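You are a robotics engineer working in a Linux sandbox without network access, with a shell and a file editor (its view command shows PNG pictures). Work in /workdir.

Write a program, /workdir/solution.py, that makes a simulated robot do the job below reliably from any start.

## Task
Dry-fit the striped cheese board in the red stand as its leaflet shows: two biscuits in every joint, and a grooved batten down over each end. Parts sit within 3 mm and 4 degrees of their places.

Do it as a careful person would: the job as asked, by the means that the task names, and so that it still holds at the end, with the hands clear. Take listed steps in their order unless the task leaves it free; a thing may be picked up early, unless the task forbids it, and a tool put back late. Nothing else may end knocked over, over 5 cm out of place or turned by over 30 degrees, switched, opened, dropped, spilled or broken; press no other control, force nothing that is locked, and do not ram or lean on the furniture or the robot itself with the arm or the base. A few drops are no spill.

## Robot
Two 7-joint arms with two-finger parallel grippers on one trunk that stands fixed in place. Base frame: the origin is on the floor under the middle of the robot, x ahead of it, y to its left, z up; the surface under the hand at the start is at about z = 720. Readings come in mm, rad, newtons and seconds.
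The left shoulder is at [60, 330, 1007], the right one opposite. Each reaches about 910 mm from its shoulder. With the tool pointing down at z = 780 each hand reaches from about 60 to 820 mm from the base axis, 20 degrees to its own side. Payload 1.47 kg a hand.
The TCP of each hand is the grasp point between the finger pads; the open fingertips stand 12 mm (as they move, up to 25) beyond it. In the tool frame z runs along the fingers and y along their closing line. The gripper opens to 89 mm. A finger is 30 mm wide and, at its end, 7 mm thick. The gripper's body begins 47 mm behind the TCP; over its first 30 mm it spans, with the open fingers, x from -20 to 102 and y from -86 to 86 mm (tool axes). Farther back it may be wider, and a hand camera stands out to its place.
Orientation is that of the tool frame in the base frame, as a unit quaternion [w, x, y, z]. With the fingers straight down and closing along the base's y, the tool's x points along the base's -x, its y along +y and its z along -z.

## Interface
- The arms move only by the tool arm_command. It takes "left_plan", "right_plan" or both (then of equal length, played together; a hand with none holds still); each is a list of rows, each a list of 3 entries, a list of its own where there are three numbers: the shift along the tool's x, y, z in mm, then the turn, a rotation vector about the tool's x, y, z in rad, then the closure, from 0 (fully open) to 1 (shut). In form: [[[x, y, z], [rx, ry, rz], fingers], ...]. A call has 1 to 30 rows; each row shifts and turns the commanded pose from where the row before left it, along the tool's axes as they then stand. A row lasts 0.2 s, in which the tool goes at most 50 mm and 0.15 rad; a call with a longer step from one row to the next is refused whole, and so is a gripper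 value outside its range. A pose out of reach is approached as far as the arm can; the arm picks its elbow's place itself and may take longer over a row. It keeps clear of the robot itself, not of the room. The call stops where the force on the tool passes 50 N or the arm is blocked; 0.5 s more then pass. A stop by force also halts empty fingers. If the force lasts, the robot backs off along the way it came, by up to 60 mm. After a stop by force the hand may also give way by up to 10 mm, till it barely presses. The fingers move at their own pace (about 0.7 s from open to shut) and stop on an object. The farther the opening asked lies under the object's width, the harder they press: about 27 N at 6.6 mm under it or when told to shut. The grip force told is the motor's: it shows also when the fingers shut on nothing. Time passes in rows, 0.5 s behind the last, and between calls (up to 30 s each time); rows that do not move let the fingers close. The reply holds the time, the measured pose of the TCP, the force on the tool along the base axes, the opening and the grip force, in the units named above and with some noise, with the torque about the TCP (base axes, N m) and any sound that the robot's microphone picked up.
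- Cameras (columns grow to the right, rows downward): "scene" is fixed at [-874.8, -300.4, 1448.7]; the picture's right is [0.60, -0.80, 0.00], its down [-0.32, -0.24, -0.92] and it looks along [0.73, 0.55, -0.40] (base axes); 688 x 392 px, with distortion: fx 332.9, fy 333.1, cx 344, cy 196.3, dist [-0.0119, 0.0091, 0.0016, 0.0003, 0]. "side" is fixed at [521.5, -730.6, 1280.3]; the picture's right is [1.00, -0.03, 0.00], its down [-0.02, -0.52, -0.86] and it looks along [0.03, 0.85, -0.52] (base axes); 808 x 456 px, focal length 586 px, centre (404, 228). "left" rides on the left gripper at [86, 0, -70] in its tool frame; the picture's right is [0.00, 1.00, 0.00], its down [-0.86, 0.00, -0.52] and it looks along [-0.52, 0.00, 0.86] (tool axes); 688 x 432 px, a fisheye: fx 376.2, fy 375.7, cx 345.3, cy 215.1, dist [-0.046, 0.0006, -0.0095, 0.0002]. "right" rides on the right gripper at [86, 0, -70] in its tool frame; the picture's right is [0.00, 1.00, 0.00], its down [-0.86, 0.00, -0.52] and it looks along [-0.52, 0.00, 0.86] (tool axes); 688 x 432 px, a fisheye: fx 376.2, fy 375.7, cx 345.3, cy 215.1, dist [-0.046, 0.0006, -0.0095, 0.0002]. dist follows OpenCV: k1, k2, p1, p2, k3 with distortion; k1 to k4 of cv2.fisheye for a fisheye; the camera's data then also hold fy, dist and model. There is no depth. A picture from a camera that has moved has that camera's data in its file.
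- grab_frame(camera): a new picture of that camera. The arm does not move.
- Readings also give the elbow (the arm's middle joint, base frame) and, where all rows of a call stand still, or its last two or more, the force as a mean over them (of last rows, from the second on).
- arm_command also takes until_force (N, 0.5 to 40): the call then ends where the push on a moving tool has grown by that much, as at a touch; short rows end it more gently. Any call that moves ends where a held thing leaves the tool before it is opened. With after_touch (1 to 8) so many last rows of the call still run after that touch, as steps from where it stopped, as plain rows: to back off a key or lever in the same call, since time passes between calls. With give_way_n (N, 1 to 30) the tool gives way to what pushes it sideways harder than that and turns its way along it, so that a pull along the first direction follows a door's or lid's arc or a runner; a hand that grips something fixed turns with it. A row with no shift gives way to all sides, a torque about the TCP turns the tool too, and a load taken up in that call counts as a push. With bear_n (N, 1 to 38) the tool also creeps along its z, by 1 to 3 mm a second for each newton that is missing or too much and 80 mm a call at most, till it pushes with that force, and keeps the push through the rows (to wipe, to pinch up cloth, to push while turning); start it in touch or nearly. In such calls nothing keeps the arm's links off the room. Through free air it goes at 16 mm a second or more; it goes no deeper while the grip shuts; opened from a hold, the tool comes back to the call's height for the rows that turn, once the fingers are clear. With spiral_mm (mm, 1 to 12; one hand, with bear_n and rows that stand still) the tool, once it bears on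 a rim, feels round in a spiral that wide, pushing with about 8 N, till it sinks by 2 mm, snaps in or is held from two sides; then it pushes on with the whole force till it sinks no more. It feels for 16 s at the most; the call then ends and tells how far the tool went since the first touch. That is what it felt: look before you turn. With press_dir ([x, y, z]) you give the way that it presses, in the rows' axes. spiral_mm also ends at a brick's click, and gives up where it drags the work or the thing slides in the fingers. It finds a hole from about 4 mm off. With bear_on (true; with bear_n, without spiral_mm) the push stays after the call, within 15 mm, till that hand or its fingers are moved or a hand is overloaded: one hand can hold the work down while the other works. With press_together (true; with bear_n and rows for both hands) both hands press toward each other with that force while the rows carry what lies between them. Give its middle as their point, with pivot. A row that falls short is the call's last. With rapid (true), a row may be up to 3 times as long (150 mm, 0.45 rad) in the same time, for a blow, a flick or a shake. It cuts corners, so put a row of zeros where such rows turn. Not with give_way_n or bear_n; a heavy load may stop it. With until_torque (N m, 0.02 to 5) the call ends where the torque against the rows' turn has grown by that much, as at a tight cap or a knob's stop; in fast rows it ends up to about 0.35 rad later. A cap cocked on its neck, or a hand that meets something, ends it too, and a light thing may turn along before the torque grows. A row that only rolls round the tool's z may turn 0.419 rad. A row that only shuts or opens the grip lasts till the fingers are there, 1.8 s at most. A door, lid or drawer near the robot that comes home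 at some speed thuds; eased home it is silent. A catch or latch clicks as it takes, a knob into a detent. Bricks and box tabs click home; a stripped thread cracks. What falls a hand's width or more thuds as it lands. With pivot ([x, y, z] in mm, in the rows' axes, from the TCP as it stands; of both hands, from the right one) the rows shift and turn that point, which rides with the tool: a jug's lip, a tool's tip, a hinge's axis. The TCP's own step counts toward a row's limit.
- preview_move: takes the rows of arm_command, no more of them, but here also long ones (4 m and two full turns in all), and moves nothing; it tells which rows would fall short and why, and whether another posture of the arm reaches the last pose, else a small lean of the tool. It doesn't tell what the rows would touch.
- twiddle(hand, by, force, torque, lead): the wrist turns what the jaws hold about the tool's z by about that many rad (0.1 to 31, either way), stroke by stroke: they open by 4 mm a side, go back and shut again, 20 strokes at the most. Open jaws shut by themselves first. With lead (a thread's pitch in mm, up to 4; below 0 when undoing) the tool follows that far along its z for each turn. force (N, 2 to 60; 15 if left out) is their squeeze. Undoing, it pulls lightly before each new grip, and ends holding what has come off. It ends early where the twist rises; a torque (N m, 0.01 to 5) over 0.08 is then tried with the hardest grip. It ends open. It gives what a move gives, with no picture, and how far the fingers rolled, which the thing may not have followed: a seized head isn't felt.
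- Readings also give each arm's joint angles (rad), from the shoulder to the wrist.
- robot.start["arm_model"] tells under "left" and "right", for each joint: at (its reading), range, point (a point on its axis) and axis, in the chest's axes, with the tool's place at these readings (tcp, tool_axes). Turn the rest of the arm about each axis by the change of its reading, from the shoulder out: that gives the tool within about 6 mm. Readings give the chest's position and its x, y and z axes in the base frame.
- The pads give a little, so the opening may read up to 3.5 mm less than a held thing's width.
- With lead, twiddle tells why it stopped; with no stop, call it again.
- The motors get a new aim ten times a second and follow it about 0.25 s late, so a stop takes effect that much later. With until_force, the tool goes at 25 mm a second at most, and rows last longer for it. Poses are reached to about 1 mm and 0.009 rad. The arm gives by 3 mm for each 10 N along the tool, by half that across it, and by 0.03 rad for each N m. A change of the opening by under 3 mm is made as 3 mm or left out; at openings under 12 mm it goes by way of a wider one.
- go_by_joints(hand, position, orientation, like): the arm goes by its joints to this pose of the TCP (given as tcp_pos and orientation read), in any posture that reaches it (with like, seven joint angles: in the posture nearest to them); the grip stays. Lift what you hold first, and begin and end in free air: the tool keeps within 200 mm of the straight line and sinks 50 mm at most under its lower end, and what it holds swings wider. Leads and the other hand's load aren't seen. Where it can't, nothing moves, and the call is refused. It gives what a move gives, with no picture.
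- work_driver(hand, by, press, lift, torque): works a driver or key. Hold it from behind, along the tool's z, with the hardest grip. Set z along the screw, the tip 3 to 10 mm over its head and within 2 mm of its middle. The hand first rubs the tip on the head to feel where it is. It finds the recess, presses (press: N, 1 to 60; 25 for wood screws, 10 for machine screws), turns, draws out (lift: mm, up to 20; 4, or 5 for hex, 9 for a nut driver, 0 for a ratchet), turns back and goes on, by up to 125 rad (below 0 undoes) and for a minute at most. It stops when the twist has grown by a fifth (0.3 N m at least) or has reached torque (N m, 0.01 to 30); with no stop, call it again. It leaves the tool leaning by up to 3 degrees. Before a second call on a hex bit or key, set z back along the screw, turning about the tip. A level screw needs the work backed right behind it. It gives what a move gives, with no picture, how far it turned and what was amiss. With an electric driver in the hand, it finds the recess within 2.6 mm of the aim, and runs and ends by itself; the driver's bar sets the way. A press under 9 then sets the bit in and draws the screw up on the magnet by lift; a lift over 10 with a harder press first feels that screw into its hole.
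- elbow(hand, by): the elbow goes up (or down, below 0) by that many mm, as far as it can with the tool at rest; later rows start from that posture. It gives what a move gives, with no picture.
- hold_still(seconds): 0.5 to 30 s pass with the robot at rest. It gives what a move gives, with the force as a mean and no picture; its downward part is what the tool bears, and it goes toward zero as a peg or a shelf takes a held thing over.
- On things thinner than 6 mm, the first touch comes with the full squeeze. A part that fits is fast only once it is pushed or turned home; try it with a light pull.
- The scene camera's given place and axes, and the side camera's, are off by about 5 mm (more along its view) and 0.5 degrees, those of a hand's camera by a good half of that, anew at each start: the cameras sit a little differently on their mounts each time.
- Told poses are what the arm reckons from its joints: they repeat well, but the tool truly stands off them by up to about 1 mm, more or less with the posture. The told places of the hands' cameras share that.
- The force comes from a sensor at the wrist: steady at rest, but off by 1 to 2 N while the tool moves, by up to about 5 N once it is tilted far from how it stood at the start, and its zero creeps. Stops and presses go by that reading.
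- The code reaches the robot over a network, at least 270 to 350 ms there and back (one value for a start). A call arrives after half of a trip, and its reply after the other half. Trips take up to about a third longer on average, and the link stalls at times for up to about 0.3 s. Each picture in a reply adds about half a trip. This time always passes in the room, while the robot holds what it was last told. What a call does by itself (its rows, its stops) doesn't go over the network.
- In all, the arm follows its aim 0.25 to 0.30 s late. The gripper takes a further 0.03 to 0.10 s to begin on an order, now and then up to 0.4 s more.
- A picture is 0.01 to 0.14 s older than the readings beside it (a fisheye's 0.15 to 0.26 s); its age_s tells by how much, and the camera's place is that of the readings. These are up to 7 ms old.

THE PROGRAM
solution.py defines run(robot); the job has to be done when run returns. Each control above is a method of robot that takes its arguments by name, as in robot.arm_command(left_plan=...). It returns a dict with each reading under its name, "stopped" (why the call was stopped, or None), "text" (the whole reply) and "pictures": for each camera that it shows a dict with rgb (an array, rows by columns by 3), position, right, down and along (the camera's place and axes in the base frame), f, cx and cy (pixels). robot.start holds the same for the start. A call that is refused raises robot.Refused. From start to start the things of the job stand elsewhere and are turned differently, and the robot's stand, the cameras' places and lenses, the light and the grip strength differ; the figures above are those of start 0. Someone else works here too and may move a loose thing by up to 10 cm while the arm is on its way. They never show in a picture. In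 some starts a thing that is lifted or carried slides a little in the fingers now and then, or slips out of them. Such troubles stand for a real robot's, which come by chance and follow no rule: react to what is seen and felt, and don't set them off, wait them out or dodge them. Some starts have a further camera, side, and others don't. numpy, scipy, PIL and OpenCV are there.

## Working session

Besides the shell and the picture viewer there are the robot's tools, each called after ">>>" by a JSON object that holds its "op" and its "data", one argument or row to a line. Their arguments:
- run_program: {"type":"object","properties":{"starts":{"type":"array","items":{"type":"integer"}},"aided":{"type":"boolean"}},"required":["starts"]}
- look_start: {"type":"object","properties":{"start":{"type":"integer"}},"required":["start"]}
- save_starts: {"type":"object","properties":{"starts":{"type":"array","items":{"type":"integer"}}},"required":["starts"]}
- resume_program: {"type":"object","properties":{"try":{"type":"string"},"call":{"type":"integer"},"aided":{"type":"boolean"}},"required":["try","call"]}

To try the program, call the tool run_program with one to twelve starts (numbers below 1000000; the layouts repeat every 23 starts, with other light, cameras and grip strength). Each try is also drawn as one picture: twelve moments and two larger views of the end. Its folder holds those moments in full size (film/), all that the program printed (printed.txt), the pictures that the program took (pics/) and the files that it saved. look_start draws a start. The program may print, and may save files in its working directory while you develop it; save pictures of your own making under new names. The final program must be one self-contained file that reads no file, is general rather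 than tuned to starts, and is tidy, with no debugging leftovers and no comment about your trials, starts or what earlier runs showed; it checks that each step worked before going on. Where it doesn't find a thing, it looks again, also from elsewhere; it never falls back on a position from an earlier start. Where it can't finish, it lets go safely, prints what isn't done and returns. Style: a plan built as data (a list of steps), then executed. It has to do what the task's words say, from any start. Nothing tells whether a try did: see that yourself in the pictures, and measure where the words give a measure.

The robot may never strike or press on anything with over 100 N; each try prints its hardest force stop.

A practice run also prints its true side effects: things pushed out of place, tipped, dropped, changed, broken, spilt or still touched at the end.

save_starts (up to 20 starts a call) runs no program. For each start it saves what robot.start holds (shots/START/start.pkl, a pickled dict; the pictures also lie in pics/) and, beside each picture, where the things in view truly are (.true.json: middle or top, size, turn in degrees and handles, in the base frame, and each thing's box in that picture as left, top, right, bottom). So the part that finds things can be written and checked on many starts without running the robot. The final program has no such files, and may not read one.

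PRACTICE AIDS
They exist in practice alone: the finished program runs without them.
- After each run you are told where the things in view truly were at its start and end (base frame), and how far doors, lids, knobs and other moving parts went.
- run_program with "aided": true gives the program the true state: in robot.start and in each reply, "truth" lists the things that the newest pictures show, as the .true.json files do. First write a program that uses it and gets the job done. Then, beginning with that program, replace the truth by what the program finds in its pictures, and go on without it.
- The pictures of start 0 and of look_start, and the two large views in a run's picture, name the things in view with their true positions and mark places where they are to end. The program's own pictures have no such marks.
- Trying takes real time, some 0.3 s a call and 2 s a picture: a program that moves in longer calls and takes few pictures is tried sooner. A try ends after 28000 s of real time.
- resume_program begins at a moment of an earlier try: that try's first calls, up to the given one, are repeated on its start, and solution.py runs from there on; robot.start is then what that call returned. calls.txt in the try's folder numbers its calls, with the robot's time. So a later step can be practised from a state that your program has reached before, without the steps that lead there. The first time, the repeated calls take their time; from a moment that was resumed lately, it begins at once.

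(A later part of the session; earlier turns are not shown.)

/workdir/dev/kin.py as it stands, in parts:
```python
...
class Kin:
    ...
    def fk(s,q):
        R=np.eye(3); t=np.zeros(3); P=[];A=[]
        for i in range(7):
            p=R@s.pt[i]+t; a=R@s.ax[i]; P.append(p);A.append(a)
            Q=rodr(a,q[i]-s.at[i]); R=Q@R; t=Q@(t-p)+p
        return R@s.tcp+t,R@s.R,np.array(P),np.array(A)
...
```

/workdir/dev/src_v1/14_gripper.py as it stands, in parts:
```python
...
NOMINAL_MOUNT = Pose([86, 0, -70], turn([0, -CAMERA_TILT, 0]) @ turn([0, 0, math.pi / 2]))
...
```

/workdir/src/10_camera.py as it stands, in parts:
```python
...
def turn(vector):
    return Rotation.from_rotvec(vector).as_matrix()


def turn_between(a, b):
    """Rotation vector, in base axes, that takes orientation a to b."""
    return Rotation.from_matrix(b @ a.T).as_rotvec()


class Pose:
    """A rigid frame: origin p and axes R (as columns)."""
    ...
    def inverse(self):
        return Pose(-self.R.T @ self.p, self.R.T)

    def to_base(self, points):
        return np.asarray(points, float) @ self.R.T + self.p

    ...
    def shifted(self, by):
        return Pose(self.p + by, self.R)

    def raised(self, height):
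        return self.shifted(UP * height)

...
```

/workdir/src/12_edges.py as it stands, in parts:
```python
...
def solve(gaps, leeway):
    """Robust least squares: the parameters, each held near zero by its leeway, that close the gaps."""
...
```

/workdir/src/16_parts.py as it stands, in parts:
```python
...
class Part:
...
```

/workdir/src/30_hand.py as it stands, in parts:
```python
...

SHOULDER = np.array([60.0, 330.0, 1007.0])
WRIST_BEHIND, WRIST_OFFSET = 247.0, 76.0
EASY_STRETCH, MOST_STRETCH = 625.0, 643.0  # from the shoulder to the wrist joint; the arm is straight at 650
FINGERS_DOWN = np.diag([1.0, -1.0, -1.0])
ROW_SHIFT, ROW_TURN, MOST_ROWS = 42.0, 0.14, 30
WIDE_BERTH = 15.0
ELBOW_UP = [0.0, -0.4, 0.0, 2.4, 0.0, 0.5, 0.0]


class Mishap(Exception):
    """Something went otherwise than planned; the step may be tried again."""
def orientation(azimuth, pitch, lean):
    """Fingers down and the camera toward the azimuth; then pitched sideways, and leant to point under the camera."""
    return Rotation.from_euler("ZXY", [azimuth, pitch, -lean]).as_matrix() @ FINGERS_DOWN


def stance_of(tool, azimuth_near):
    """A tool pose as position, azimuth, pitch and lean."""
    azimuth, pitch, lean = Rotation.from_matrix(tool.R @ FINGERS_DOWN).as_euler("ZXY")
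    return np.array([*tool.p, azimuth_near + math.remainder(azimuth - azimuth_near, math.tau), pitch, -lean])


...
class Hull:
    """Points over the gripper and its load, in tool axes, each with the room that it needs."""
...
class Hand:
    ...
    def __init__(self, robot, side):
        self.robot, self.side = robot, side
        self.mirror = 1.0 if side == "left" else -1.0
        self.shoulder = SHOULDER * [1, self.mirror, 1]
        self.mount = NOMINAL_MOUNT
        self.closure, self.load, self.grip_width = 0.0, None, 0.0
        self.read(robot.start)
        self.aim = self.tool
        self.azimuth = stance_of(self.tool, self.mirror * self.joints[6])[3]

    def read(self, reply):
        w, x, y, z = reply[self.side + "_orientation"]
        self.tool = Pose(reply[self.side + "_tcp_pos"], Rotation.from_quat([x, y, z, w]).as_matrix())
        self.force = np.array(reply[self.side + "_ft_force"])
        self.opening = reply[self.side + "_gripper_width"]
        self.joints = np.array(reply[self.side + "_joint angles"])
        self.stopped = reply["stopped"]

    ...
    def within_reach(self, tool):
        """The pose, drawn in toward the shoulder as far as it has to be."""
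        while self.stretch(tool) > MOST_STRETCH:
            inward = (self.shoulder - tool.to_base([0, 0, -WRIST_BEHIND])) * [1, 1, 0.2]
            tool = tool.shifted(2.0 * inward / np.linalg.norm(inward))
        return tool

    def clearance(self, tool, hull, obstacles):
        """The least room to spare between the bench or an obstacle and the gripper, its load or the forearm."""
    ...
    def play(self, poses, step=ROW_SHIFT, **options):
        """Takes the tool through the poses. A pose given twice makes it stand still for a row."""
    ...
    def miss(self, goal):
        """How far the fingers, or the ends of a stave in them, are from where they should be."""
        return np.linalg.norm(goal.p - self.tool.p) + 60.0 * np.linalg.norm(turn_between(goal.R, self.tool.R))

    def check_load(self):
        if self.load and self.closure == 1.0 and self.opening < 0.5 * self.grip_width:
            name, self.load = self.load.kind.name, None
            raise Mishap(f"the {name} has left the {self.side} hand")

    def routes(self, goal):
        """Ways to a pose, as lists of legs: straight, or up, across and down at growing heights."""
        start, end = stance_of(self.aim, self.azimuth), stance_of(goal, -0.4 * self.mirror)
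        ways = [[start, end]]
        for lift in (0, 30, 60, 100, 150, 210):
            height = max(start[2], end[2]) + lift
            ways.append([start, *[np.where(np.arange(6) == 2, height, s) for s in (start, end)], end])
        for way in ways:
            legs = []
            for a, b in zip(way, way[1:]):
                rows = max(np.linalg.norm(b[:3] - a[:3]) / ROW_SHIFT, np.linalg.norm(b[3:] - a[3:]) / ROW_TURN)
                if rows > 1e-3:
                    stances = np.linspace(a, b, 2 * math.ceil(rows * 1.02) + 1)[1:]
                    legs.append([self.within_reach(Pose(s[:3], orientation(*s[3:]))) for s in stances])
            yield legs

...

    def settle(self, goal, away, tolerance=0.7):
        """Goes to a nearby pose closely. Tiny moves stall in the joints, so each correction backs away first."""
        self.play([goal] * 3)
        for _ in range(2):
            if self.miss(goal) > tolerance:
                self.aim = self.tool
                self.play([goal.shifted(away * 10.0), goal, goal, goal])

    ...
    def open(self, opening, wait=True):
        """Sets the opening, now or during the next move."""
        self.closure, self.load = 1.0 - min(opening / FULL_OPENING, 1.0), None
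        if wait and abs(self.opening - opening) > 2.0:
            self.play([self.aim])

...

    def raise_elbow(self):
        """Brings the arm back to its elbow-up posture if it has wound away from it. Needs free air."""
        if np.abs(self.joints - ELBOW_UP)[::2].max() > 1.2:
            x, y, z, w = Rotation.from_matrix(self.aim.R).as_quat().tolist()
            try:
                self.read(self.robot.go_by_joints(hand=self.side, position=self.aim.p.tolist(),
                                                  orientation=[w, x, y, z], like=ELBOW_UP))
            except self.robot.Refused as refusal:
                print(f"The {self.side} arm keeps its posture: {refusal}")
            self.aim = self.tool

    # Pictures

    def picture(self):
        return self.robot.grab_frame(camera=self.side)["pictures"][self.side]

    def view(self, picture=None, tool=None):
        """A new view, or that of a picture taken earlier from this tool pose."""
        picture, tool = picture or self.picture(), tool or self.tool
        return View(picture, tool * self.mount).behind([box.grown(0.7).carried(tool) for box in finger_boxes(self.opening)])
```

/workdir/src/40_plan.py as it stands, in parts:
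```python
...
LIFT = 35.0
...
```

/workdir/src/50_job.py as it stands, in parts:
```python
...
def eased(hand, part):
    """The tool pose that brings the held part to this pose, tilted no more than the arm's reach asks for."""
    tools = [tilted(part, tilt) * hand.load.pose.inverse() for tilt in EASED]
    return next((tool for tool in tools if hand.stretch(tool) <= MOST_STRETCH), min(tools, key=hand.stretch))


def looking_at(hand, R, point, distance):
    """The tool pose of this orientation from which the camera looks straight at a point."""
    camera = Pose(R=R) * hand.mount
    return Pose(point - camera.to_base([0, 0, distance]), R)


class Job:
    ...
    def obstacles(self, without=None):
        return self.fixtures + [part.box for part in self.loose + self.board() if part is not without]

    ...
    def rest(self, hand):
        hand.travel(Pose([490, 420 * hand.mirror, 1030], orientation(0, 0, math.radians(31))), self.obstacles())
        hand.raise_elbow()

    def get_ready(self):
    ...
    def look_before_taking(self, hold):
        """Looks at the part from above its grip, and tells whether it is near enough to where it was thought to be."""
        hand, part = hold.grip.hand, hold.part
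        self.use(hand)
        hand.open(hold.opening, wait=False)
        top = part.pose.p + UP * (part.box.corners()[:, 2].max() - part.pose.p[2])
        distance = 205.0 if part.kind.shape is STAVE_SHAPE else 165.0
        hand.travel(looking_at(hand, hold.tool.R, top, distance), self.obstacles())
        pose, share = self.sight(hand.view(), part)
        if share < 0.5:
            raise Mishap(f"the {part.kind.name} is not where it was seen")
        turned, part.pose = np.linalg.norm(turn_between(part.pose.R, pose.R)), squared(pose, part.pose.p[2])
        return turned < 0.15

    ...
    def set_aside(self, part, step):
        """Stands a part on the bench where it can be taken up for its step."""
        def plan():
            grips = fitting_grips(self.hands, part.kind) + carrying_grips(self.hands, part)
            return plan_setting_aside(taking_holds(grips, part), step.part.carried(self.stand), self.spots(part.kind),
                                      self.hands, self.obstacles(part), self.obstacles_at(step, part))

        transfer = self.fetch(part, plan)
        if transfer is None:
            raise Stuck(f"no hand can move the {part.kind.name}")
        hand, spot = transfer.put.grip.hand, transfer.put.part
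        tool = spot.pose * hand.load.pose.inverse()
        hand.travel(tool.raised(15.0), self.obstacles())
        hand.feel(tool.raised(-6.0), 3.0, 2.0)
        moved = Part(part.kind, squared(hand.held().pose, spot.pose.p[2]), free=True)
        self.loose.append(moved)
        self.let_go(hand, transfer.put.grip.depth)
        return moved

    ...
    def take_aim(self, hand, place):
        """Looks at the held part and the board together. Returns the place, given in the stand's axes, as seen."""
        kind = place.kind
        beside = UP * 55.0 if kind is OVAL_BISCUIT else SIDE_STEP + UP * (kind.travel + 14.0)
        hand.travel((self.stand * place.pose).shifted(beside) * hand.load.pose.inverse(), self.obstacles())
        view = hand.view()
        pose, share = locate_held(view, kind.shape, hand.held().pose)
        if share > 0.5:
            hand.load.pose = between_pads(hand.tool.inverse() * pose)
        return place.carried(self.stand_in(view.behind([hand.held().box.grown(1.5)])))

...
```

>>> {"op": "run_program", "data": {
  "starts": [21,1]
}}

```text
start 21: the program ran to its end; ended at 25 s after 11 calls; force stops 0; side effects: none; picture: runs/011_start21/film.png
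truly, at the start (base frame, mm): tongued walnut stave middle [599.0, 275.0, 737.0], turned -30.0 degrees; tongued maple stave middle [736.0, 398.0, 737.0], turned -4.0 degrees; tongued cherry stave middle [814.0, 10.0, 737.0], turned 62.0 degrees; tongued maple stave middle [600.0, 104.0, 737.0], turned -130.0 degrees; tongued walnut stave middle [685.0, 357.0, 737.0], turned 0.0 degrees; oval beech biscuit middle [549.0, -146.0, 737.0], turned -90.0 degrees; oval beech biscuit middle [593.0, -146.0, 737.0], turned -90.0 degrees; oval beech biscuit middle [637.0, -146.0, 737.0], turned -90.0 degrees; oval beech biscuit middle [681.0, -146.0, 737.0], turned -90.0 degrees; oval beech biscuit middle [549.0, -234.0, 737.0], turned -90.0 degrees; oval beech biscuit middle [593.0, -234.0, 737.0], turned -90.0 degrees; oval beech biscuit middle [637.0, -234.0, 737.0], turned -90.0 degrees; oval beech biscuit middle [681.0, -234.0, 737.0], turned -90.0 degrees; grooved oak batten middle [730.0, -260.0, 811.0], turned -90.0 degrees; grooved oak batten middle [800.0, -260.0, 811.0], turned -90.0 degrees; cheese board leaflet middle [982.0, 150.0, 853.0], turned -90.0 degrees
truly, at the end (base frame, mm): tongued walnut stave middle [599.0, 275.0, 737.0], turned -30.0 degrees; tongued maple stave middle [736.0, 398.0, 737.0], turned -4.0 degrees; tongued cherry stave middle [814.0, 10.0, 737.0], turned 62.0 degrees; tongued maple stave middle [600.0, 104.0, 737.0], turned -130.0 degrees; tongued walnut stave middle [685.0, 357.0, 737.0], turned 0.0 degrees; oval beech biscuit middle [549.0, -146.0, 737.0], turned -90.0 degrees; oval beech biscuit middle [593.0, -146.0, 737.0], turned -90.0 degrees; oval beech biscuit middle [637.0, -146.0, 737.0], turned -90.0 degrees; oval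 beech biscuit middle [681.0, -146.0, 737.0], turned -90.0 degrees; oval beech biscuit middle [549.0, -234.0, 737.0], turned -90.0 degrees; oval beech biscuit middle [593.0, -234.0, 737.0], turned -90.0 degrees; oval beech biscuit middle [637.0, -234.0, 737.0], turned -90.0 degrees; oval beech biscuit middle [681.0, -234.0, 737.0], turned -90.0 degrees; grooved oak batten middle [730.0, -260.0, 811.0], turned -90.0 degrees; grooved oak batten middle [800.0, -260.0, 811.0], turned -90.0 degrees
truly, parts that move: brown mailer left inner wall turns from 90 (shut) to 0 (open) degrees: 0 at the start, 0 to 0 on the way, 0 at the end
Not done: bring out the staves behind the stand: no hand can move the cherry stave
calls 11 t 24.9

start 1: the program ran to its end; ended at 149 s after 67 calls; force stops 0; side effects: cheese stave1 is still touched; picture: runs/011_start1/film.png
truly, at the start (base frame, mm): tongued walnut stave middle [799.0, 2.0, 737.0], turned 96.0 degrees; tongued maple stave middle [618.0, 210.0, 737.0], turned 177.0 degrees; tongued cherry stave middle [594.0, -41.0, 737.0], turned -108.0 degrees; tongued maple stave middle [505.0, -53.0, 737.0], turned -95.0 degrees; tongued walnut stave middle [764.0, 288.0, 737.0], turned 12.0 degrees; oval beech biscuit middle [549.0, -246.0, 737.0], turned -90.0 degrees; oval beech biscuit middle [593.0, -246.0, 737.0], turned -90.0 degrees; oval beech biscuit middle [637.0, -246.0, 737.0], turned -90.0 degrees; oval beech biscuit middle [681.0, -246.0, 737.0], turned -90.0 degrees; oval beech biscuit middle [549.0, -334.0, 737.0], turned -90.0 degrees; oval beech biscuit middle [593.0, -334.0, 737.0], turned -90.0 degrees; oval beech biscuit middle [637.0, -334.0, 737.0], turned -90.0 degrees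; oval beech biscuit middle [681.0, -334.0, 737.0], turned -90.0 degrees; grooved oak batten middle [730.0, -360.0, 811.0], turned -90.0 degrees; grooved oak batten middle [800.0, -360.0, 811.0], turned -90.0 degrees; brown mailer left inner wall middle [625.0, -654.0, 721.0], turned to 0.0 degrees (shut 90.0, open 0.0)
truly, at the end (base frame, mm): tongued walnut stave middle [725.0, -50.0, 745.0], turned 90.0 degrees; tongued maple stave middle [667.0, 3.0, 835.0], turned 109.0 degrees; tongued cherry stave middle [594.0, -41.0, 737.0], turned -108.0 degrees; tongued maple stave middle [505.0, -53.0, 737.0], turned -95.0 degrees; tongued walnut stave middle [764.0, 288.0, 737.0], turned 12.0 degrees; oval beech biscuit middle [549.0, -246.0, 737.0], turned -90.0 degrees; oval beech biscuit middle [593.0, -246.0, 737.0], turned -90.0 degrees; oval beech biscuit middle [637.0, -246.0, 737.0], turned -90.0 degrees; oval beech biscuit middle [726.0, -97.0, 761.0], turned 90.0 degrees; oval beech biscuit middle [549.0, -334.0, 737.0], turned -90.0 degrees; oval beech biscuit middle [593.0, -334.0, 737.0], turned -90.0 degrees; oval beech biscuit middle [637.0, -334.0, 737.0], turned -90.0 degrees; oval beech biscuit middle [725.0, -1.0, 761.0], turned 90.0 degrees; grooved oak batten middle [730.0, -360.0, 811.0], turned -90.0 degrees; grooved oak batten middle [800.0, -360.0, 811.0], turned -90.0 degrees; cheese board leaflet middle [959.0, 21.0, 853.0], turned -85.0 degrees
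truly, parts that move: brown mailer left inner wall turns from 90 (shut) to 0 (open) degrees: 0 at the start, 0 to 0 on the way, 0 at the end
Not done: fit stave 2, the maple stave: the left hand did not arrive (None)
calls 67 t 149.2
```

```bash
cd /workdir && cut -c1-220 runs/011_start1/log.txt; ls runs/011_start1 runs/011_start1/pics; tail -5 runs/011_start1/calls.txt | cut -c1-400; cut -c1-500 runs/011_start21/log.txt
```

```text
   1    5.9     travel left [ 489.5  420.5 1029.8] az0 pi0 le31 miss 0.9 q [-0.2 -0.5 -0.   2.5  0.2  0.6 -0.4]
   2   12.1     travel right [ 489.6 -420.  1030.1] az0 pi0 le31 miss 0.6 q [-0.5 -0.5  0.2  2.5  0.4  0.6 -0.5]
   3   13.9     travel left [ 580.1  400.  1019.6] az0 pi0 le42 miss 0.6 q [-0.1 -0.2 -0.   2.4  0.4  0.2 -0.5]
   5   16.9     travel left [ 580.   170.2 1020. ] az0 pi0 le42 miss 0.4 q [-0.5 -0.2  0.8  2.4 -0.3  0.2  0.6]
   7   20.2     travel left [ 489.6  419.9 1030.6] az0 pi0 le31 miss 1.0 q [-0.2 -0.5 -0.   2.5  0.2  0.6 -0.4]
   8   22.1     travel right [ 579.6 -349.4 1020.2] az0 pi0 le42 miss 1.0 q [-0.4 -0.3  0.4  2.5  0.4  0.2 -0.4]
  10   25.1     travel right [ 580.1 -120.5 1020. ] az0 pi0 le42 miss 0.8 q [-0.9 -0.3  1.3  2.3  0.   0.3  0.5]
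  11   25.1 SURVEY stand [725.9 -49.5 730. ] 90.2 [('pla', [763.0, 288.0, 737.0], 12), ('slo', [799.0, 2.0, 737.0], 96), ('map', [619.0, 210.0, 737.0], 177), ('map', [505.0, -53.0, 737.0], 85), ('che', [595.0, -41.0, 737
  11   25.1 STEP stave 1, the slotted walnut stave
  12   36.0     travel right [ 489.9 -420.4 1030.8] az0 pi0 le31 miss 1.3 q [-0.4 -0.5  0.2  2.5  0.4  0.6 -0.5]
  13   40.0     travel left [769.6  48.6 844.9] az-84 pi15 le38 miss 0.7 q [ 0.2  0.9  0.2  1.2  0.7  0.6 -1.8]
  14   40.0       fit stave pic 14 d[-0.4  0.2  0.1] r[ 1. -0. -1.] q1.00
  14   40.0   take slotted walnut stave [799.3   1.5 737. ] yaw 96.3 left tilt -15
  15   42.3     travel left [779.4  14.6 791.4] az-84 pi15 le38 miss 1.1 q [ 0.2  1.1  0.2  1.1  0.7  0.6 -1.8]
  16   44.6     feel False [0.3 0.5 0.9] f [ 0.8  0.5 -0.4] w 39.2
  17   45.9     shut w 17.8 f [1.1 0.5 0.6] err [0.3 0.5 1.5]
  19   50.3     travel left [680.6 -33.5 799.3] az-90 pi0 le38 miss 0.8 q [ 0.3  0.9  0.2  1.3  0.7  0.8 -1.7]
  20   50.3       fit stave pic 20 d[ 0.3  0.  -0.1] r[-0. -1. -1.] q0.93
  20   50.3       fit stand pic 20 d[-0.7  0.8  0. ] r[ 0. -0. -4.] q1.00
  20   50.3    aim d[-0.7  0.8  0. ] r[ 0. -0. -4.]
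  21   52.7     settle [0.  0.1 0.3] miss 0.4 f [ 0.6  0.4 -1.2]
  22   56.1    ! arm_command {'until_force': 8.0} stopped in row 11 (left hand): the force on the tool changed by as much as was asked; the commanded pose now lies on the row's line, as far along as the tool got []
  22   56.1     feel True [0.1 0.2 6.4] f [ 0.2  0.8 -0.3] w 17.8
  22   56.1    lower -> 0.4
  25   60.5     travel left [725.1  -0.1 865.1] az-90 pi0 le38 miss 0.8 q [ 0.2  1.   0.2  1.   0.6  1.  -1.6]
  26   60.5       fit stand pic 26 d[-0.8  0.7 -0. ] r[ 0. -0. -3.] q1.00
  26   60.5       fit stave pic 26 d[ 0.2 -0.3  0.2] r[ 0.  0. -2.] q0.97
  26   60.5    check (array([ 0.2, -0.3,  0.2]), 0.9705882352941176)
  26   60.5 STEP left biscuit of joint 1
  27   65.1     travel left [ 488.9  419.3 1029.5] az0 pi0 le31 miss 1.7 q [-0.3 -0.5  0.   2.5  0.3  0.6 -0.4]
  28   68.8     travel right [ 682.  -286.6  802.4] az-90 pi0 le40 miss 2.7 q [-2.3 -1.2  2.2  1.3  0.2  1.1  1.7]
  29   68.8       fit biscuit pic 29 d[ 0.6 -0.4  0.7] r[-1. -0.  1.] q0.50
  29   68.8   take biscuit [ 681.6 -332.6  737.3] yaw -89.9 right tilt 0
  30   71.0     travel right [ 682.2 -321.7  785.8] az-90 pi0 le40 miss 2.6 q [-2.3 -1.1  2.2  1.4  0.2  1.1  1.7]
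  31   72.8     feel False [ 1.1 -1.9  0.5] f [-0.1 -0.4 -1. ] w 16.4
  32   74.1     shut w 3.8 f [-1.1 -0.4 -1. ] err [ 0.7 -2.   0.6]
  34   82.4     travel right [728.5 -14.1 847.6] az90 pi0 le40 miss 3.9 q [-2.4 -1.3  1.9  1.   1.8  1.6 -1.8]
  35   82.4       fit biscuit pic 35 d[ 0.4 -0.  -0. ] r[ 0.  0. -0.] q1.00
  35   82.4       fit stave pic 35 d[ 0.2 -0.4 -0.1] r[0. 0. 1.] q0.67
  35   82.4    aim d[ 0.2 -0.4 -0. ] r[0. 0. 1.]
  38   88.1     settle [-0.2  0.5  0.7] miss 1.0 f [ 0.2 -0.3  1. ]
  39   91.1    ! arm_command {'until_force': 4.0} stopped in row 11 (right hand): the force on the tool changed by as much as was asked; the commanded pose now lies on the row's line, as far along as the tool got []
  39   91.1     feel True [-0.1  0.4  5.9] f [-0.6 -0.6  1.1] w 3.8
  39   91.1    lower -> -0.1
  42   95.5     travel right [682.8 -49.5 832.3] az90 pi0 le40 miss 0.8 q [-2.2 -1.2  1.9  1.4  1.8  1.6 -2. ]
  43   95.5       fit stave pic 43 d[-0.2 -0.   0.4] r[ 0.  0. -5.] q1.00
  43   95.5       fit biscuit pic 43 d[2.6 0.4 0. ] r[-0. -0. 14.] q0.00
  43   95.5    check (array([2.6, 0.4, 0. ]), 0.0)
  43   95.5 STEP right biscuit of joint 1
  44  102.2     travel right [ 681.7 -197.   801.9] az-90 pi0 le40 miss 1.4 q [-2.1 -1.6  1.6  1.   0.9  1.5  1.6]
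  45  102.2       fit biscuit pic 45 d[ 0.6 -0.4 -0.5] r[-1.  0. -1.] q0.50
  45  102.2   take biscuit [ 681.6 -244.6  737.3] yaw -90.0 right tilt 0
  46  104.3     travel right [ 682.6 -232.6  785.4] az-90 pi0 le40 miss 1.6 q [-2.1 -1.6  1.6  1.1  0.9  1.4  1.5]
  47  106.2     feel False [ 0.8 -0.3 -0.6] f [-0.2 -0.4 -1. ] w 16.1
  48  107.5     shut w 3.8 f [-1.5 -0.3 -0.9] err [ 0.5 -0.4 -0.6]
  50  114.9     travel right [ 726.2 -110.1  846.9] az90 pi0 le40 miss 0.9 q [-2.5 -1.2  2.   1.1  1.7  1.6 -2. ]
  51  114.9       fit biscuit pic 51 d[ 0.5 -0.  -0. ] r[ 0.  0. -0.] q1.00
  51  114.9       fit stave pic 51 d[ 0.8  0.2 -0.4] r[-0.  0. -1.] q1.00
  51  114.9    aim d[0.8 0.3 0. ] r[-0.  0. -1.]
  53  118.7     settle [-0.2 -0.1  0.1] miss 0.5 f [ 0.2 -0.3  0.7]
  54  121.7    ! arm_command {'until_force': 4.0} stopped in row 11 (right hand): the force on the tool changed by as much as was asked; the commanded pose now lies on the row's line, as far along as the tool got []
  54  121.7     feel True [ 0.3 -0.7  6. ] f [ 0.1 -0.5  1.1] w 3.8
  54  121.7    lower -> 0.0
  57  125.9     travel right [ 681.7 -143.5  831.5] az90 pi0 le40 miss 1.3 q [-2.4 -1.1  2.   1.4  1.7  1.6 -2.1]
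  58  125.9       fit stave pic 58 d[0.4 0.3 1. ] r[-0. -1. -1.] q0.75
  58  125.9       fit biscuit pic 58 d[1.5 0.  0.1] r[-0. -0.  6.] q0.00
  58  125.9    check (array([1.5, 0. , 0.1]), 0.0)
  58  125.9 STEP stave 2, the maple stave
  59  130.4     travel right [ 489.5 -418.3 1031. ] az0 pi0 le31 miss 2.3 q [-1.6 -1.1  0.9  2.4  1.3  1.3 -1.1]
  61  136.6     travel left [568.7 212.8 847.4] az-3 pi0 le38 miss 1.0 q [-2.1 -0.3  2.3  2.5 -0.2 -0.3  0.5]
  62  136.6       fit stave pic 62 d[0.4 0.2 0.5] r[-0. -1. -1.] q0.83
  62  136.6   take maple stave [618.1 209.9 737. ] yaw 176.8 left tilt 0
  63  138.9     travel left [603.4 210.3 789.6] az-3 pi0 le38 miss 1.4 q [-2.4 -0.5  2.5  2.4 -0.3 -0.4  0.6]
  64  141.2     feel False [-0.6 -0.4 -0.5] f [0.4 0.3 0.1] w 30.4
  65  142.5     shut w 17.8 f [0.4 0.2 0.3] err [-0.8 -0.3 -0.6]
  67  149.2    MISHAP in travel the left hand did not arrive (None)
runs/011_start1:
calls.txt
film
film.png
fits.pkl
log.txt
pics
printed.txt
solution.py

runs/011_start1/pics:
000_left.json
000_left.png
000_right.json
000_right.png
000_scene.json
000_scene.png
000_side.json
000_side.png
006_left.json
006_left.png
008_left.json
008_left.png
012_right.json
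012_right.png
015_right.json
015_right.png
019_left.json
019_left.png
027_left.json
027_left.png
035_left.json
035_left.png
039_right.json
039_right.png
047_right.json
047_right.png
057_right.json
057_right.png
060_right.json
060_right.png
068_right.json
068_right.png
076_right.json
076_right.png
081_left.json
081_left.png
63 138.9 s arm_command
64 141.2 s arm_command
65 142.5 s arm_command
66 143.9 s arm_command
67 149.2 s arm_command
   1    6.0     travel left [ 489.4  420.  1030.2] az0 pi0 le31 miss 1.1 q [-0.9 -0.6  0.6  2.5  0.8  0.8 -0.8]
   2   12.0     travel right [ 490.6 -419.4 1029.8] az0 pi0 le31 miss 1.2 q [ 0.3 -0.5 -0.5  2.5 -0.2  0.6 -0.1]
   3   14.0     travel left [ 579.6  399.9 1020.5] az0 pi0 le42 miss 1.0 q [-0.9 -0.3  0.8  2.4  0.9  0.3 -0.8]
   5   16.9     travel left [ 579.8  169.8 1020.2] az0 pi0 le42 miss 0.5 q [-1.  -0.6  1.3  2.3  0.8  0.4 -0.2]
   7   20.0     travel left [ 489.4  420.2 1030.4] az0 pi0 le31 miss 0.9 q [-0.9 -0.6  0.6  2.5  0.7  0.7 -0.8]
   8   21.9     travel right [ 579.9 -350.3 1020.4] az0 pi0 le42 miss 0.8 q [ 0.3 -0.3 -0.4  2.5 -0.2  0.2  0.1]
  10   24.9     travel right [ 580.  -120.6 1020.4] az0 pi0 le42 miss 1.0 q [ 0.1 -0.1  0.3  2.2 -0.7  0.4  1. ]
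  11   24.9 SURVEY stand [724.3  49.9 730. ] 90.0 [('che', [814.0, 10.0, 737.0], 63), ('pla', [686.0, 359.0, 737.0], 0), ('map', [601.0, 105.0, 737.0], 50), ('slo', [600.0, 276.0, 737.0], 150), ('map', [737.0, 400.0, 737.0], 177), ('bis', [682.0, -234.0, 737.0], -90), ('bis', [550.0, -144.0, 737.0], -90), ('bis', [550.0, -232.0, 737.0], -90), ('bis', [680.0, -146.0, 737.0], -90), ('bis', [636.0, -234.0, 737.0], -90), ('bis', [594.0, -234.0, 737.0], -90), ('bis', [638.0, -144.0, 737.0], -90), ('b
  11   24.9 ASIDE cherry stave [813.8  10.3 737. ]
  11   24.9    MISHAP in set_aside no hand can move the cherry stave
```

View /workdir/runs/011_start1/film.png

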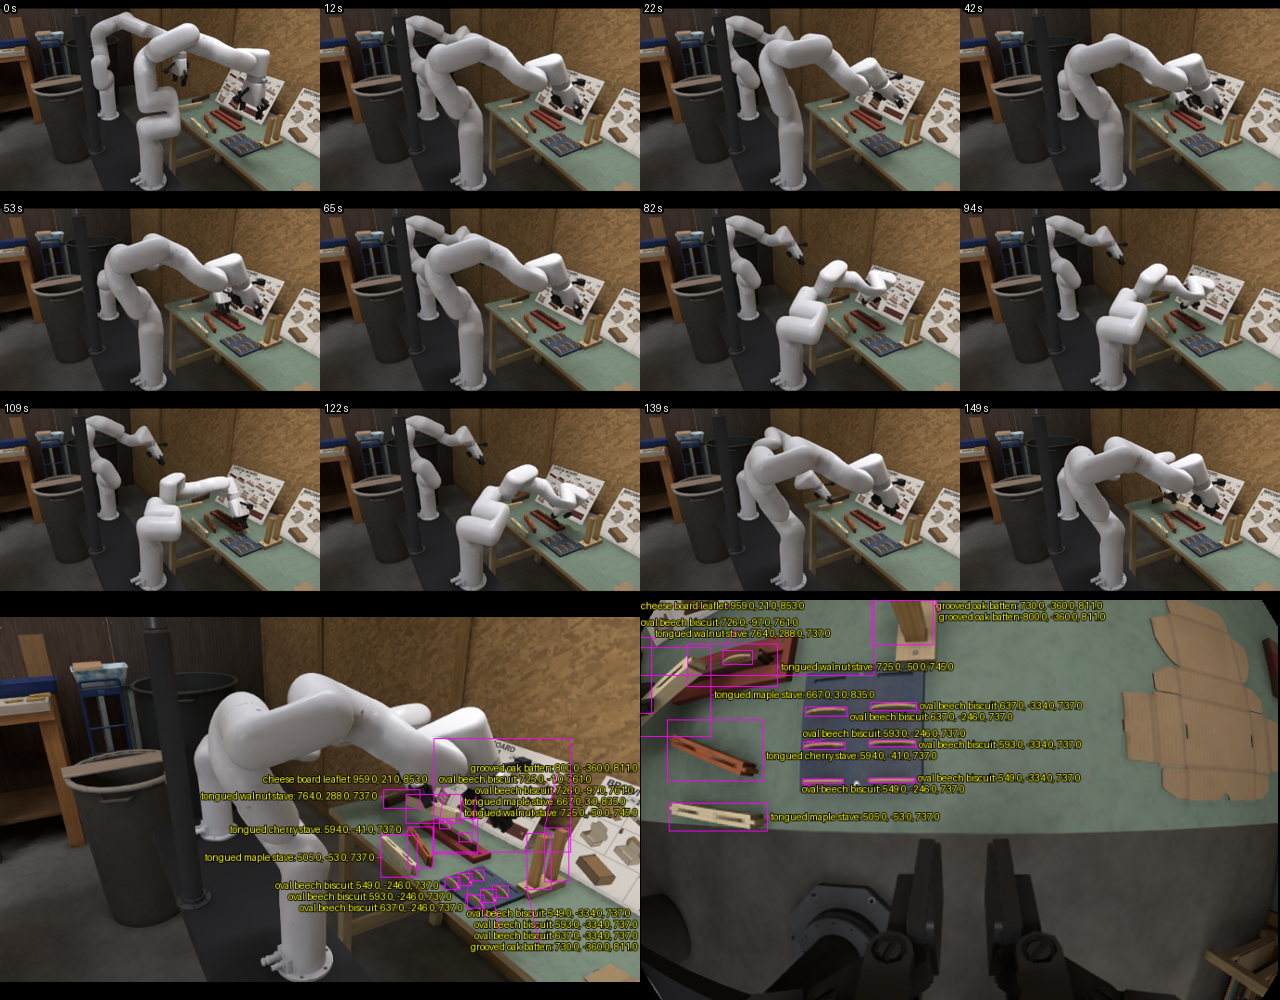

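```bash
cd /workdir && cat dev/kin.py; python3 -c "
import pickle; s=pickle.load(open('shots/0/start.pkl','rb')); print(s['arm_model']['right']); print(s.keys())"; grep -h -A12 -i "preview\|short" runs/010*/printed.txt runs/008*/printed.txt 2>/dev/null | cut -c1-900 | head -30
```

```text
import numpy as np, pickle
from scipy.spatial.transform import Rotation as Rot
def rodr(a,t):
    K=np.array([[0,-a[2],a[1]],[a[2],0,-a[0]],[-a[1],a[0],0]])
    return np.eye(3)+np.sin(t)*K+(1-np.cos(t))*K@K
class Kin:
    def __init__(s,m,chest):
        s.at=np.array(m['at']); s.lim=np.array(m['range']); s.pt=np.array(m['point'])+chest
        s.ax=np.array(m['axis']); s.ax/=np.linalg.norm(s.ax,axis=1)[:,None]
        s.tcp=np.array(m['tcp'])+chest; s.R=np.array(m['tool_axes']).T
    def fk(s,q):
        R=np.eye(3); t=np.zeros(3); P=[];A=[]
        for i in range(7):
            p=R@s.pt[i]+t; a=R@s.ax[i]; P.append(p);A.append(a)
            Q=rodr(a,q[i]-s.at[i]); R=Q@R; t=Q@(t-p)+p
        return R@s.tcp+t,R@s.R,np.array(P),np.array(A)
    def ik(s,p,R,q,n=150):
        q=np.array(q,float)
        for i in range(n):
            x,Q,P,A=s.fk(q)
            e=np.r_[p-x,300*Rot.from_matrix(R@Q.T).as_rotvec()]
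            if np.linalg.norm(e)<0.05: break
            J=np.r_[np.cross(A,x-P).T,300*A.T]
            d=J.T@np.linalg.solve(J@J.T+100*np.eye(6),e)
            d*=min(1,0.3/np.abs(d).max())
            q=np.clip(q+d,s.lim[:,0]+.05,s.lim[:,1]-.05)
        return q,np.linalg.norm(e)
def tool(close_yaw,lean,pitch=0):
    # y axis at close_yaw (deg, horizontal); lean: z tips toward the camera side(+x)
    c=np.radians(close_yaw); y=np.array([np.cos(c),np.sin(c),0]); z=np.array([0,0,-1.]); x=np.cross(y,z)
    R=np.array([x,y,z]).T
    return R@Rot.from_rotvec([np.radians(pitch),0,0]).as_matrix()@Rot.from_rotvec([0,np.radians(lean),0]).as_matrix()
if __name__=='__main__':
    st=pickle.load(open('shots/1/start.pkl','rb'))
    K={h:Kin(st['arm_model'][h],np.array(st['chest position'])) for h in('left','right')}
    for h in K:
        x,R,P,A=K[h].fk(np.zeros(7)); print(h,x.round(1),R.round(2),P.round(1),A.round(2),sep='\n')
    print(tool(0,30).round(2),tool(180,30).round(2))
    # right arm: camera toward +y, z tips to +y  -> close_yaw 0 ; left: 180
    for h,cy in(('right',0),('left',180)):
        for lean in(0,10,20,30,40,50):
            for z in(750,820,900,960):
                row=[]
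                for y in range(-400,500,50):
                    # max x
                    best=0;q=K[h].at
                    for x in range(600,860,10):
                        q,e=K[h].ik(np.array([x,y,z]),tool(cy,lean),q,60)
                        if e>0.5:
                            break
                        best=x
                    row.append(best)
                print(h,lean,z,row)
{'at': [1.77727, -0.8032, -1.21265, 1.99247, -0.74019, 1.51634, -2.3897], 'range': [[-3.05433, 3.05433], [-2.02458, 2.05949], [-3.05433, 3.05433], [-0.05236, 3.15905], [-3.05433, 3.05433], [-1.65806, 3.10669], [-3.05433, 3.05433]], 'point': [[60.0, -330.0, 0.0], [60.0, -330.0, 0.0], [103.2, -536.4, 203.5], [148.7, -513.8, 216.7], [436.8, -316.8, 255.3], [436.8, -316.8, 255.3], [492.4, -264.9, 158.3]], 'axis': [[0.0, 0.0, 1.0], [-0.9788, -0.205, 0.0], [0.1475, -0.7043, 0.6944], [-0.4763, 0.5647, 0.674], [0.7305, 0.6808, -0.0541], [-0.6818, 0.7316, 0.0007], [-0.0003, 0.0007, -1.0]], 'slides': [False, False, False, False, False, False, False], 'tcp': [492.4, -264.8, 8.5], 'tool_axes': [[-1.0, 0.0018, 0.0003], [0.0018, 1.0, 0.0007], [-0.0003, 0.0007, -1.0]]}
dict_keys(['stopped', 'text', 'time_s', 'left_tcp_pos', 'left_orientation', 'left_ft_force', 'left_wrist_torque', 'left_gripper_width', 'left_grip_force', 'left_joint angles', 'left_elbow', 'right_tcp_pos', 'right_orientation', 'right_ft_force', 'right_wrist_torque', 'right_gripper_width', 'right_grip_force', 'right_joint angles', 'right_elbow', 'chest position', 'chest axes', 'pictures', 'arm_model'])
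{'stopped': None, 'text': 'left hand would fall short: row 3 (row 3: the arm is stretched; short by 29.0 mm and 0.087 rad; no clear posture reaches the last pose from here)', 'left hand would fall short': 'row 3 (row 3: the arm is stretched; short by 29.0 mm and 0.087 rad; no clear posture reaches the last pose from here)', 'pictures': {}}
([725, -160, 800], -90, 35) stretch 678 1.0s left hand would fall short: row 3 (row 3: the arm is stretched; short by 29.0 mm and 0.087 rad; no clear posture reaches the last pose from here)
([725, -70, 770], -90, 35) stretch 641 0.3s every row is in reach
([725, -90, 770], -90, 35) stretch 649 0.3s every row is in reach
([725, -110, 770], -90, 35) stretch 657 0.9s left hand would fall short: row 3 (row 3: the arm is stretched; short by 7.0 mm and 0.017 rad; no clear posture reaches the last pose from here; it does with the tool turned by [0.0, -0.436, 0.297] rad about the base axes)
([725, -130, 770], -90, 35) stretch 666 0.9s left hand would fall short: row 3 (row 3: the arm is stretched; short by 17.0 mm and 0.052 rad; no clear posture reaches the last pose from here; it does with the tool turned by [0.0, -0.436, 0.297] rad about the base axes)
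([725, -110, 770], -90, 50) stretch 644 0.3s every row is in reach
([725, -130, 770], -90, 50) stretch 652 1.0s every row is in reach
([725, -150, 770], -90, 50) stretch 660 0.9s left hand would fall short: row 3 (row 3: the arm is stretched; short by 11.0 mm and 0.035 rad; no clear posture reaches the last pose from here; it does with the tool turned by [0.0, -0.332, 0.401] rad about the base axes)
([600, 200, 850], 90, 0) stretch 488 0.3s every row is in reach
([600, 200, 850], 120, 0) stretch 488 0.3s every row is in reach
([600, 200, 850], 150, 0) stretch 488 0.3s every row is in reach
([600, 200, 850], -170, 0) stretch 488 0.3s every row is in reach
([600, 200, 850], -200, 0) stretch 488 0.3s every row is in reach
([600, 200, 850], -230, 0) stretch 488 0.3s every row is in reach
([725, 220, 825], 90, -60) stretch 600 0.3s every row is in reach
([725, -210, 1010], -90, -35) stretch 623 0.3s every row is in reach
([580, 0, 930], 190, 20) stretch 648 1.0s every row is in reach
```

```bash
cd /workdir && cat > dev/t12.py <<'EOF'
exec(open('/workdir/dev/env.py').read())
from kin import Kin
st=pickle.load(open('shots/1/start.pkl','rb'))
K={h:Kin(st['arm_model'][h],np.array(st['chest position'])) for h in('left','right')}
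def T(p,az,pi,le): return np.array([*p,*np.radians([az,pi,le])])
def follow(k,q,a,b,W=np.ones(7),null=0,qn=None):
    q=np.array(q,float)
    for s in np.linspace(a,b,60):
        p,R=s[:3],orientation(*s[3:])
        for i in range(6 if s is not b else 30):
            x,Q,P,A=k.fk(q); e=np.r_[p-x,300*Rotation.from_matrix(R@Q.T).as_rotvec()]
            J=np.r_[np.cross(A,x-P).T,300*A.T]*W
            q=q+W*(J.T@np.linalg.solve(J@J.T+25*np.eye(6),e))
    return q
if __name__=='__main__':
  x,R,P,A=K['left'].fk(np.zeros(7)); print(x,R,P,A,sep='\n')
  RL=T([490,420,1030],0,0,31); RR=T([490,-420,1030],0,0,31)
  for h,q,a,b,obs in [('left',[-.2,-.5,0,2.5,.2,.6,-.4],RL,T([580,170,1020],0,0,42),[-.5,-.2,.8,2.4,-.3,.2,.6]),
   ('left',[-.2,-.5,0,2.5,.2,.6,-.4],RL,T([769.6,48.6,845],-84,15,38),[.2,.9,.2,1.2,.7,.6,-1.8]),
   ('right',[-.4,-.5,.2,2.5,.4,.6,-.5],RR,T([682,-287,802],-90,0,40),[-2.3,-1.2,2.2,1.3,.2,1.1,1.7]),
   ('right',[-.5,-.5,.2,2.5,.4,.6,-.5],RR,T([580,-120,1020],0,0,42),[-.9,-.3,1.3,2.3,0,.3,.5]),
   ('left',[-.3,-.5,0,2.5,.3,.6,-.4],RL,T([569,213,847],-3,0,38),[-2.1,-.3,2.3,2.5,-.2,-.3,.5]),
   ('right',[-2.3,-1.1,2.2,1.4,.2,1.1,1.7],T([682,-321,800],-90,0,40),T([728,-14,847],90,0,40),[-2.4,-1.3,1.9,1,1.8,1.6,-1.8])]:
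    print(h,follow(K[h],q,a,b),obs)
EOF
python3 dev/t12.py
```

```text
[ -40.78  330.09 1889.28]
[[-1.  0. -0.]
 [-0. -1.  0.]
 [-0.  0.  1.]]
[[  60.2   330.1  1007.  ]
 [  60.2   330.1  1007.  ]
 [  60.28  330.08 1300.04]
 [ 112.66  330.12 1300.01]
 [  35.2   330.09 1642.54]
 [  35.2   330.09 1642.54]
 [ -40.79  330.09 1739.48]]
[[ 0.  0. -1.]
 [-0.  1.  0.]
 [-0. -0. -1.]
 [-0.  1. -0.]
 [-0. -0. -1.]
 [ 0.  1. -0.]
 [ 0. -0. -1.]]
left [-0.56 -0.23  0.87  2.36 -0.24  0.24  0.56] [-0.5, -0.2, 0.8, 2.4, -0.3, 0.2, 0.6]
left [ 0.16  0.92  0.19  1.24  0.68  0.64 -1.8 ] [0.2, 0.9, 0.2, 1.2, 0.7, 0.6, -1.8]
right [-2.25 -1.15  2.17  1.34  0.2   1.14  1.72] [-2.3, -1.2, 2.2, 1.3, 0.2, 1.1, 1.7]
right [-0.92 -0.37  1.32  2.29  0.1   0.28  0.41] [-0.9, -0.3, 1.3, 2.3, 0, 0.3, 0.5]
left [-2.09 -0.29  2.3   2.54 -0.25 -0.25  0.51] [-2.1, -0.3, 2.3, 2.5, -0.2, -0.3, 0.5]
right [-3.42 -1.34  4.34  1.06 -0.55  0.98 -1.13] [-2.4, -1.3, 1.9, 1, 1.8, 1.6, -1.8]
```

```bash
cd /workdir && cat > src/28_arm.py <<'EOF'
# ---------------------------------------------------------------- the arm's joints

SHOULDER = np.array([60.0, 330.0, 1007.0])
WRIST_BEHIND, WRIST_OFFSET = 247.0, 76.0
EASY_STRETCH, MOST_STRETCH = 625.0, 643.0  # from the shoulder to the wrist joint; the arm is straight at 650


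class Arm:
    """A model of the arm that foresees which posture a move of the tool leads to."""

    def __init__(self, start, side):
        model, chest = start["arm_model"][side], Pose(start["chest position"], np.transpose(start["chest axes"]))
        self.at, self.limits = np.array(model["at"]), np.array(model["range"])
        self.points, self.axes = chest.to_base(model["point"]), np.array(model["axis"]) @ chest.R.T
        self.tool = chest * Pose(model["tcp"], np.transpose(model["tool_axes"]))

    def place(self, joints):
        """The tool's pose, and a point on each joint's axis and its direction."""
        frame, points, axes = Pose(), [], []
        for point, axis, R in zip(self.points, self.axes, turn(self.axes * (joints - self.at)[:, None])):
            points.append(frame.to_base(point))
            axes.append(frame.R @ axis)
            frame = frame * Pose(point - R @ point, R)
        return frame * self.tool, np.array(points), np.array(axes)

    def follow(self, joints, poses):
        """The posture in which the least joint motion through the poses ends; None if it gets cramped on the way."""
        for goal in poses:
            for _ in range(12):
                tool, points, axes = self.place(joints)
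                error = np.concatenate([goal.p - tool.p, 300.0 * turn_between(tool.R, goal.R)])
                if np.linalg.norm(error) < 2.0:
                    break
                jacobian = np.vstack([np.cross(axes, tool.p - points).T, 300.0 * axes.T])
                step = jacobian.T @ np.linalg.solve(jacobian @ jacobian.T + 25.0 * np.eye(6), error)
                joints = joints + step / max(1.0, np.abs(step).max() / 0.2)
            else:
                return None
            elbow_low = points[3, 2] < (points[0, 2] + points[5, 2]) / 2 + 20.0
            if elbow_low or np.any(np.abs(joints - self.limits.mean(1)) > np.ptp(self.limits, axis=1) / 2 - 0.15):
                return None
        return joints


EOF
python3 - <<'EOF'
def sub(f,a,b):
    f='/workdir/'+f; s=open(f).read(); assert a in s,(f,a); open(f,'w').write(s.replace(a,b))
f='src/30_hand.py'
sub(f,'''SHOULDER = np.array([60.0, 330.0, 1007.0])
WRIST_BEHIND, WRIST_OFFSET = 247.0, 76.0
EASY_STRETCH, MOST_STRETCH = 625.0, 643.0  # from the shoulder to the wrist joint; the arm is straight at 650
''','')
sub(f,'''ELBOW_UP = [0.0, -0.4, 0.0, 2.4, 0.0, 0.5, 0.0]
''','''REST_POSTURES = np.array([[-1.7, 0.6, 1.4, 2.5, 0.9, 0.7, -0.9], [-0.2, -0.5, 0.0, 2.5, 0.2, 0.6, -0.4],
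                          [1.4, 0.7, -1.5, 2.5, -0.9, 0.7, 0.5]])  # elbow out, up and in
''')
sub(f,'''        self.mount = NOMINAL_MOUNT
''','''        self.arm, self.mount = Arm(robot.start, side), NOMINAL_MOUNT
        self.rest = Pose([490, 420 * self.mirror, 1030], orientation(0, 0, math.radians(31)))
''')
s=open('/workdir/'+f).read()
i,j=s.index('    def routes(self, goal):'),s.index('    def settle(')
s=s[:i]+'''    def routes(self, start, end):
        """Ways between two stances, two poses to a row: straight, or up, across and down at growing heights."""
        ways = [[start, end]]
        for lift in (0, 30, 60, 100, 150, 210):
            height = max(start[2], end[2]) + lift
            ways.append([start, *[np.where(np.arange(6) == 2, height, s) for s in (start, end)], end])
        for way in ways:
            legs = []
            for a, b in zip(way, way[1:]):
                rows = max(np.linalg.norm(b[:3] - a[:3]) / ROW_SHIFT, np.linalg.norm(b[3:] - a[3:]) / ROW_TURN)
                if rows > 1e-3:
                    stances = np.linspace(a, b, 2 * math.ceil(rows * 1.02) + 1)[1:]
                    legs.append([self.within_reach(Pose(s[:3], orientation(*s[3:]))) for s in stances])
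            yield legs

    def way(self, start, azimuth, goal, obstacles):
        """The rows of the lowest way between two poses that gives the obstacles a wide berth."""
        hull = Hull(self.opening, self.load)
        ends = [(end.p, self.clearance(end, hull, obstacles)) for end in (start, goal)]
        best, best_spare = None, -np.inf
        for legs in self.routes(stance_of(start, azimuth), stance_of(goal, -0.4 * self.mirror)):
            spare = 0.0
            for pose in itertools.chain(*legs):
                wanted = min(WIDE_BERTH, *[room + 0.3 * np.linalg.norm(pose.p - p) for p, room in ends]) - 1.0
                room = self.clearance(pose, hull, obstacles)
                spare = min(spare, room - wanted if room > min(0.0, ends[0][1] - 0.5) else -np.inf)
                if spare <= best_spare:
                    break
            if spare > best_spare:
                best, best_spare = legs, spare
            if spare == 0.0:
                break
        if best is None:
            raise Mishap(f"the {self.side} hand has no clear way")
        return [pose for leg in best for pose in (*leg[1::2], leg[-1])] + [goal]

    def travel(self, goal, obstacles, then=()):
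        """Goes to a pose, from which it can then go through further ones. Where the arm would get cramped, it first
        goes to its rest and takes a better posture."""
        goal = self.within_reach(goal)
        way = self.way(self.aim, self.azimuth, goal, obstacles)
        if self.arm.follow(self.joints, [*way, *then]) is None:
            fresh = self.way(self.rest, 0.0, goal, obstacles)
            postures = [p for p in REST_POSTURES if self.arm.follow(p, [self.rest, *fresh, *then]) is not None]
            if postures:
                self.play(self.way(self.aim, self.azimuth, self.rest, obstacles))
                self.take_posture(postures[0])
                way = fresh
        self.play(way)
        if self.miss(goal) > 5.0:
            raise Mishap(f"the {self.side} hand did not arrive ({self.stopped or 'out of reach'})")

    def take_posture(self, like):
        """Goes to its rest by the joints. Needs free air."""
        x, y, z, w = Rotation.from_matrix(self.rest.R).as_quat().tolist()
        try:
            self.read(self.robot.go_by_joints(hand=self.side, position=self.rest.p.tolist(),
                                              orientation=[w, x, y, z], like=like.tolist()))
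        except self.robot.Refused as refusal:
            print(f"The {self.side} arm keeps its posture: {refusal}")
        self.aim = self.rest if self.miss(self.rest) < 5.0 else self.tool
        self.check_load()

'''+s[j:]
i,j=s.index('    def raise_elbow(self):'),s.index('    # Pictures')
s=s[:i]+s[j:]
open('/workdir/'+f,'w').write(s)
f='src/50_job.py'
sub(f,'''        hand.travel(Pose([490, 420 * hand.mirror, 1030], orientation(0, 0, math.radians(31))), self.obstacles())
        hand.raise_elbow()
''','''        hand.play(hand.way(hand.aim, hand.azimuth, hand.rest, self.obstacles()))
''')
sub(f,'''        hand.travel(looking_at(hand, hold.tool.R, top, distance), self.obstacles())
''','''        hand.travel(looking_at(hand, hold.tool.R, top, distance), self.obstacles(), [hold.tool.raised(LIFT), hold.tool])
''')
sub(f,'''        hand.travel((self.stand * place.pose).shifted(beside) * hand.load.pose.inverse(), self.obstacles())
''','''        pose = self.stand * place.pose
        way_in = [eased(hand, Part(kind, pose.raised(height))) for height in np.linspace(kind.travel + 4.0, 0, 3)]
        hand.travel(pose.shifted(beside) * hand.load.pose.inverse(), self.obstacles(), way_in)
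''')
sub(f,'''        hand.travel(tool.raised(15.0), self.obstacles())''','''        hand.travel(tool.raised(15.0), self.obstacles(), [tool])''')
EOF
cat > dev/t13.py <<'EOF'
__name__='x'
exec(open('/workdir/dev/t12.py').read())
A=Arm(st,'left'); rest=Pose([490,420,1030],orientation(0,0,math.radians(31)))
k=K['left']
for seed in ([-1.7, 0.6, 1.4, 2.5, 0.9, 0.7, -0.9],[-2.2,0.6,1.9,2.5,.5,.7,-.5],[-1.2,0.9,1.,2.5,1,.7,-1],[1.4, 0.7, -1.5, 2.5, -0.9, 0.7, 0.5],[2,.6,-2.2,2.5,-.5,.6,0],[-0.2, -0.5, 0.0, 2.5, 0.2, 0.6, -0.4],[.7,-.6,-.8,2.5,-.5,.6,0],[-1,-.6,.7,2.5,.8,.8,-.8]):
    q,e=k.ik(rest.p,rest.R,seed); print(q,e,k.fk(q)[2][3])
EOF
python3 dev/t13.py
```

```text
[-3.    0.52  2.78  2.53 -0.11  0.58 -0.15] 0.04449562075782768 [ -39.65  362.57 1285.51]
[-2.93  0.54  2.71  2.53 -0.19  0.58 -0.09] 0.02713597300183272 [ -41.62  374.79 1283.1 ]
[-2.98  0.53  2.76  2.53 -0.13  0.58 -0.13] 0.0026941137321673395 [ -40.3   366.42 1284.8 ]
[ 2.75  0.49 -3.    2.52  0.35  0.61 -0.49] 0.00023217890340049147 [ -21.97  288.13 1289.98]
[ 2.69  0.49 -2.95  2.51  0.39  0.62 -0.52] 0.04768993018335817 [ -19.64  280.68 1289.45]
[-0.22 -0.49 -0.02  2.53  0.21  0.59 -0.39] 0.0024298848311751775 [ -28.5   311.16 1290.52]
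[ 0.54 -0.65 -0.72  2.5  -0.53  0.66  0.16] 0.00032201779490449955 [ -47.16  434.77 1264.14]
[-1.01 -0.62  0.66  2.47  0.81  0.79 -0.82] 0.00604489693571756 [  14.47  197.39 1269.49]
```

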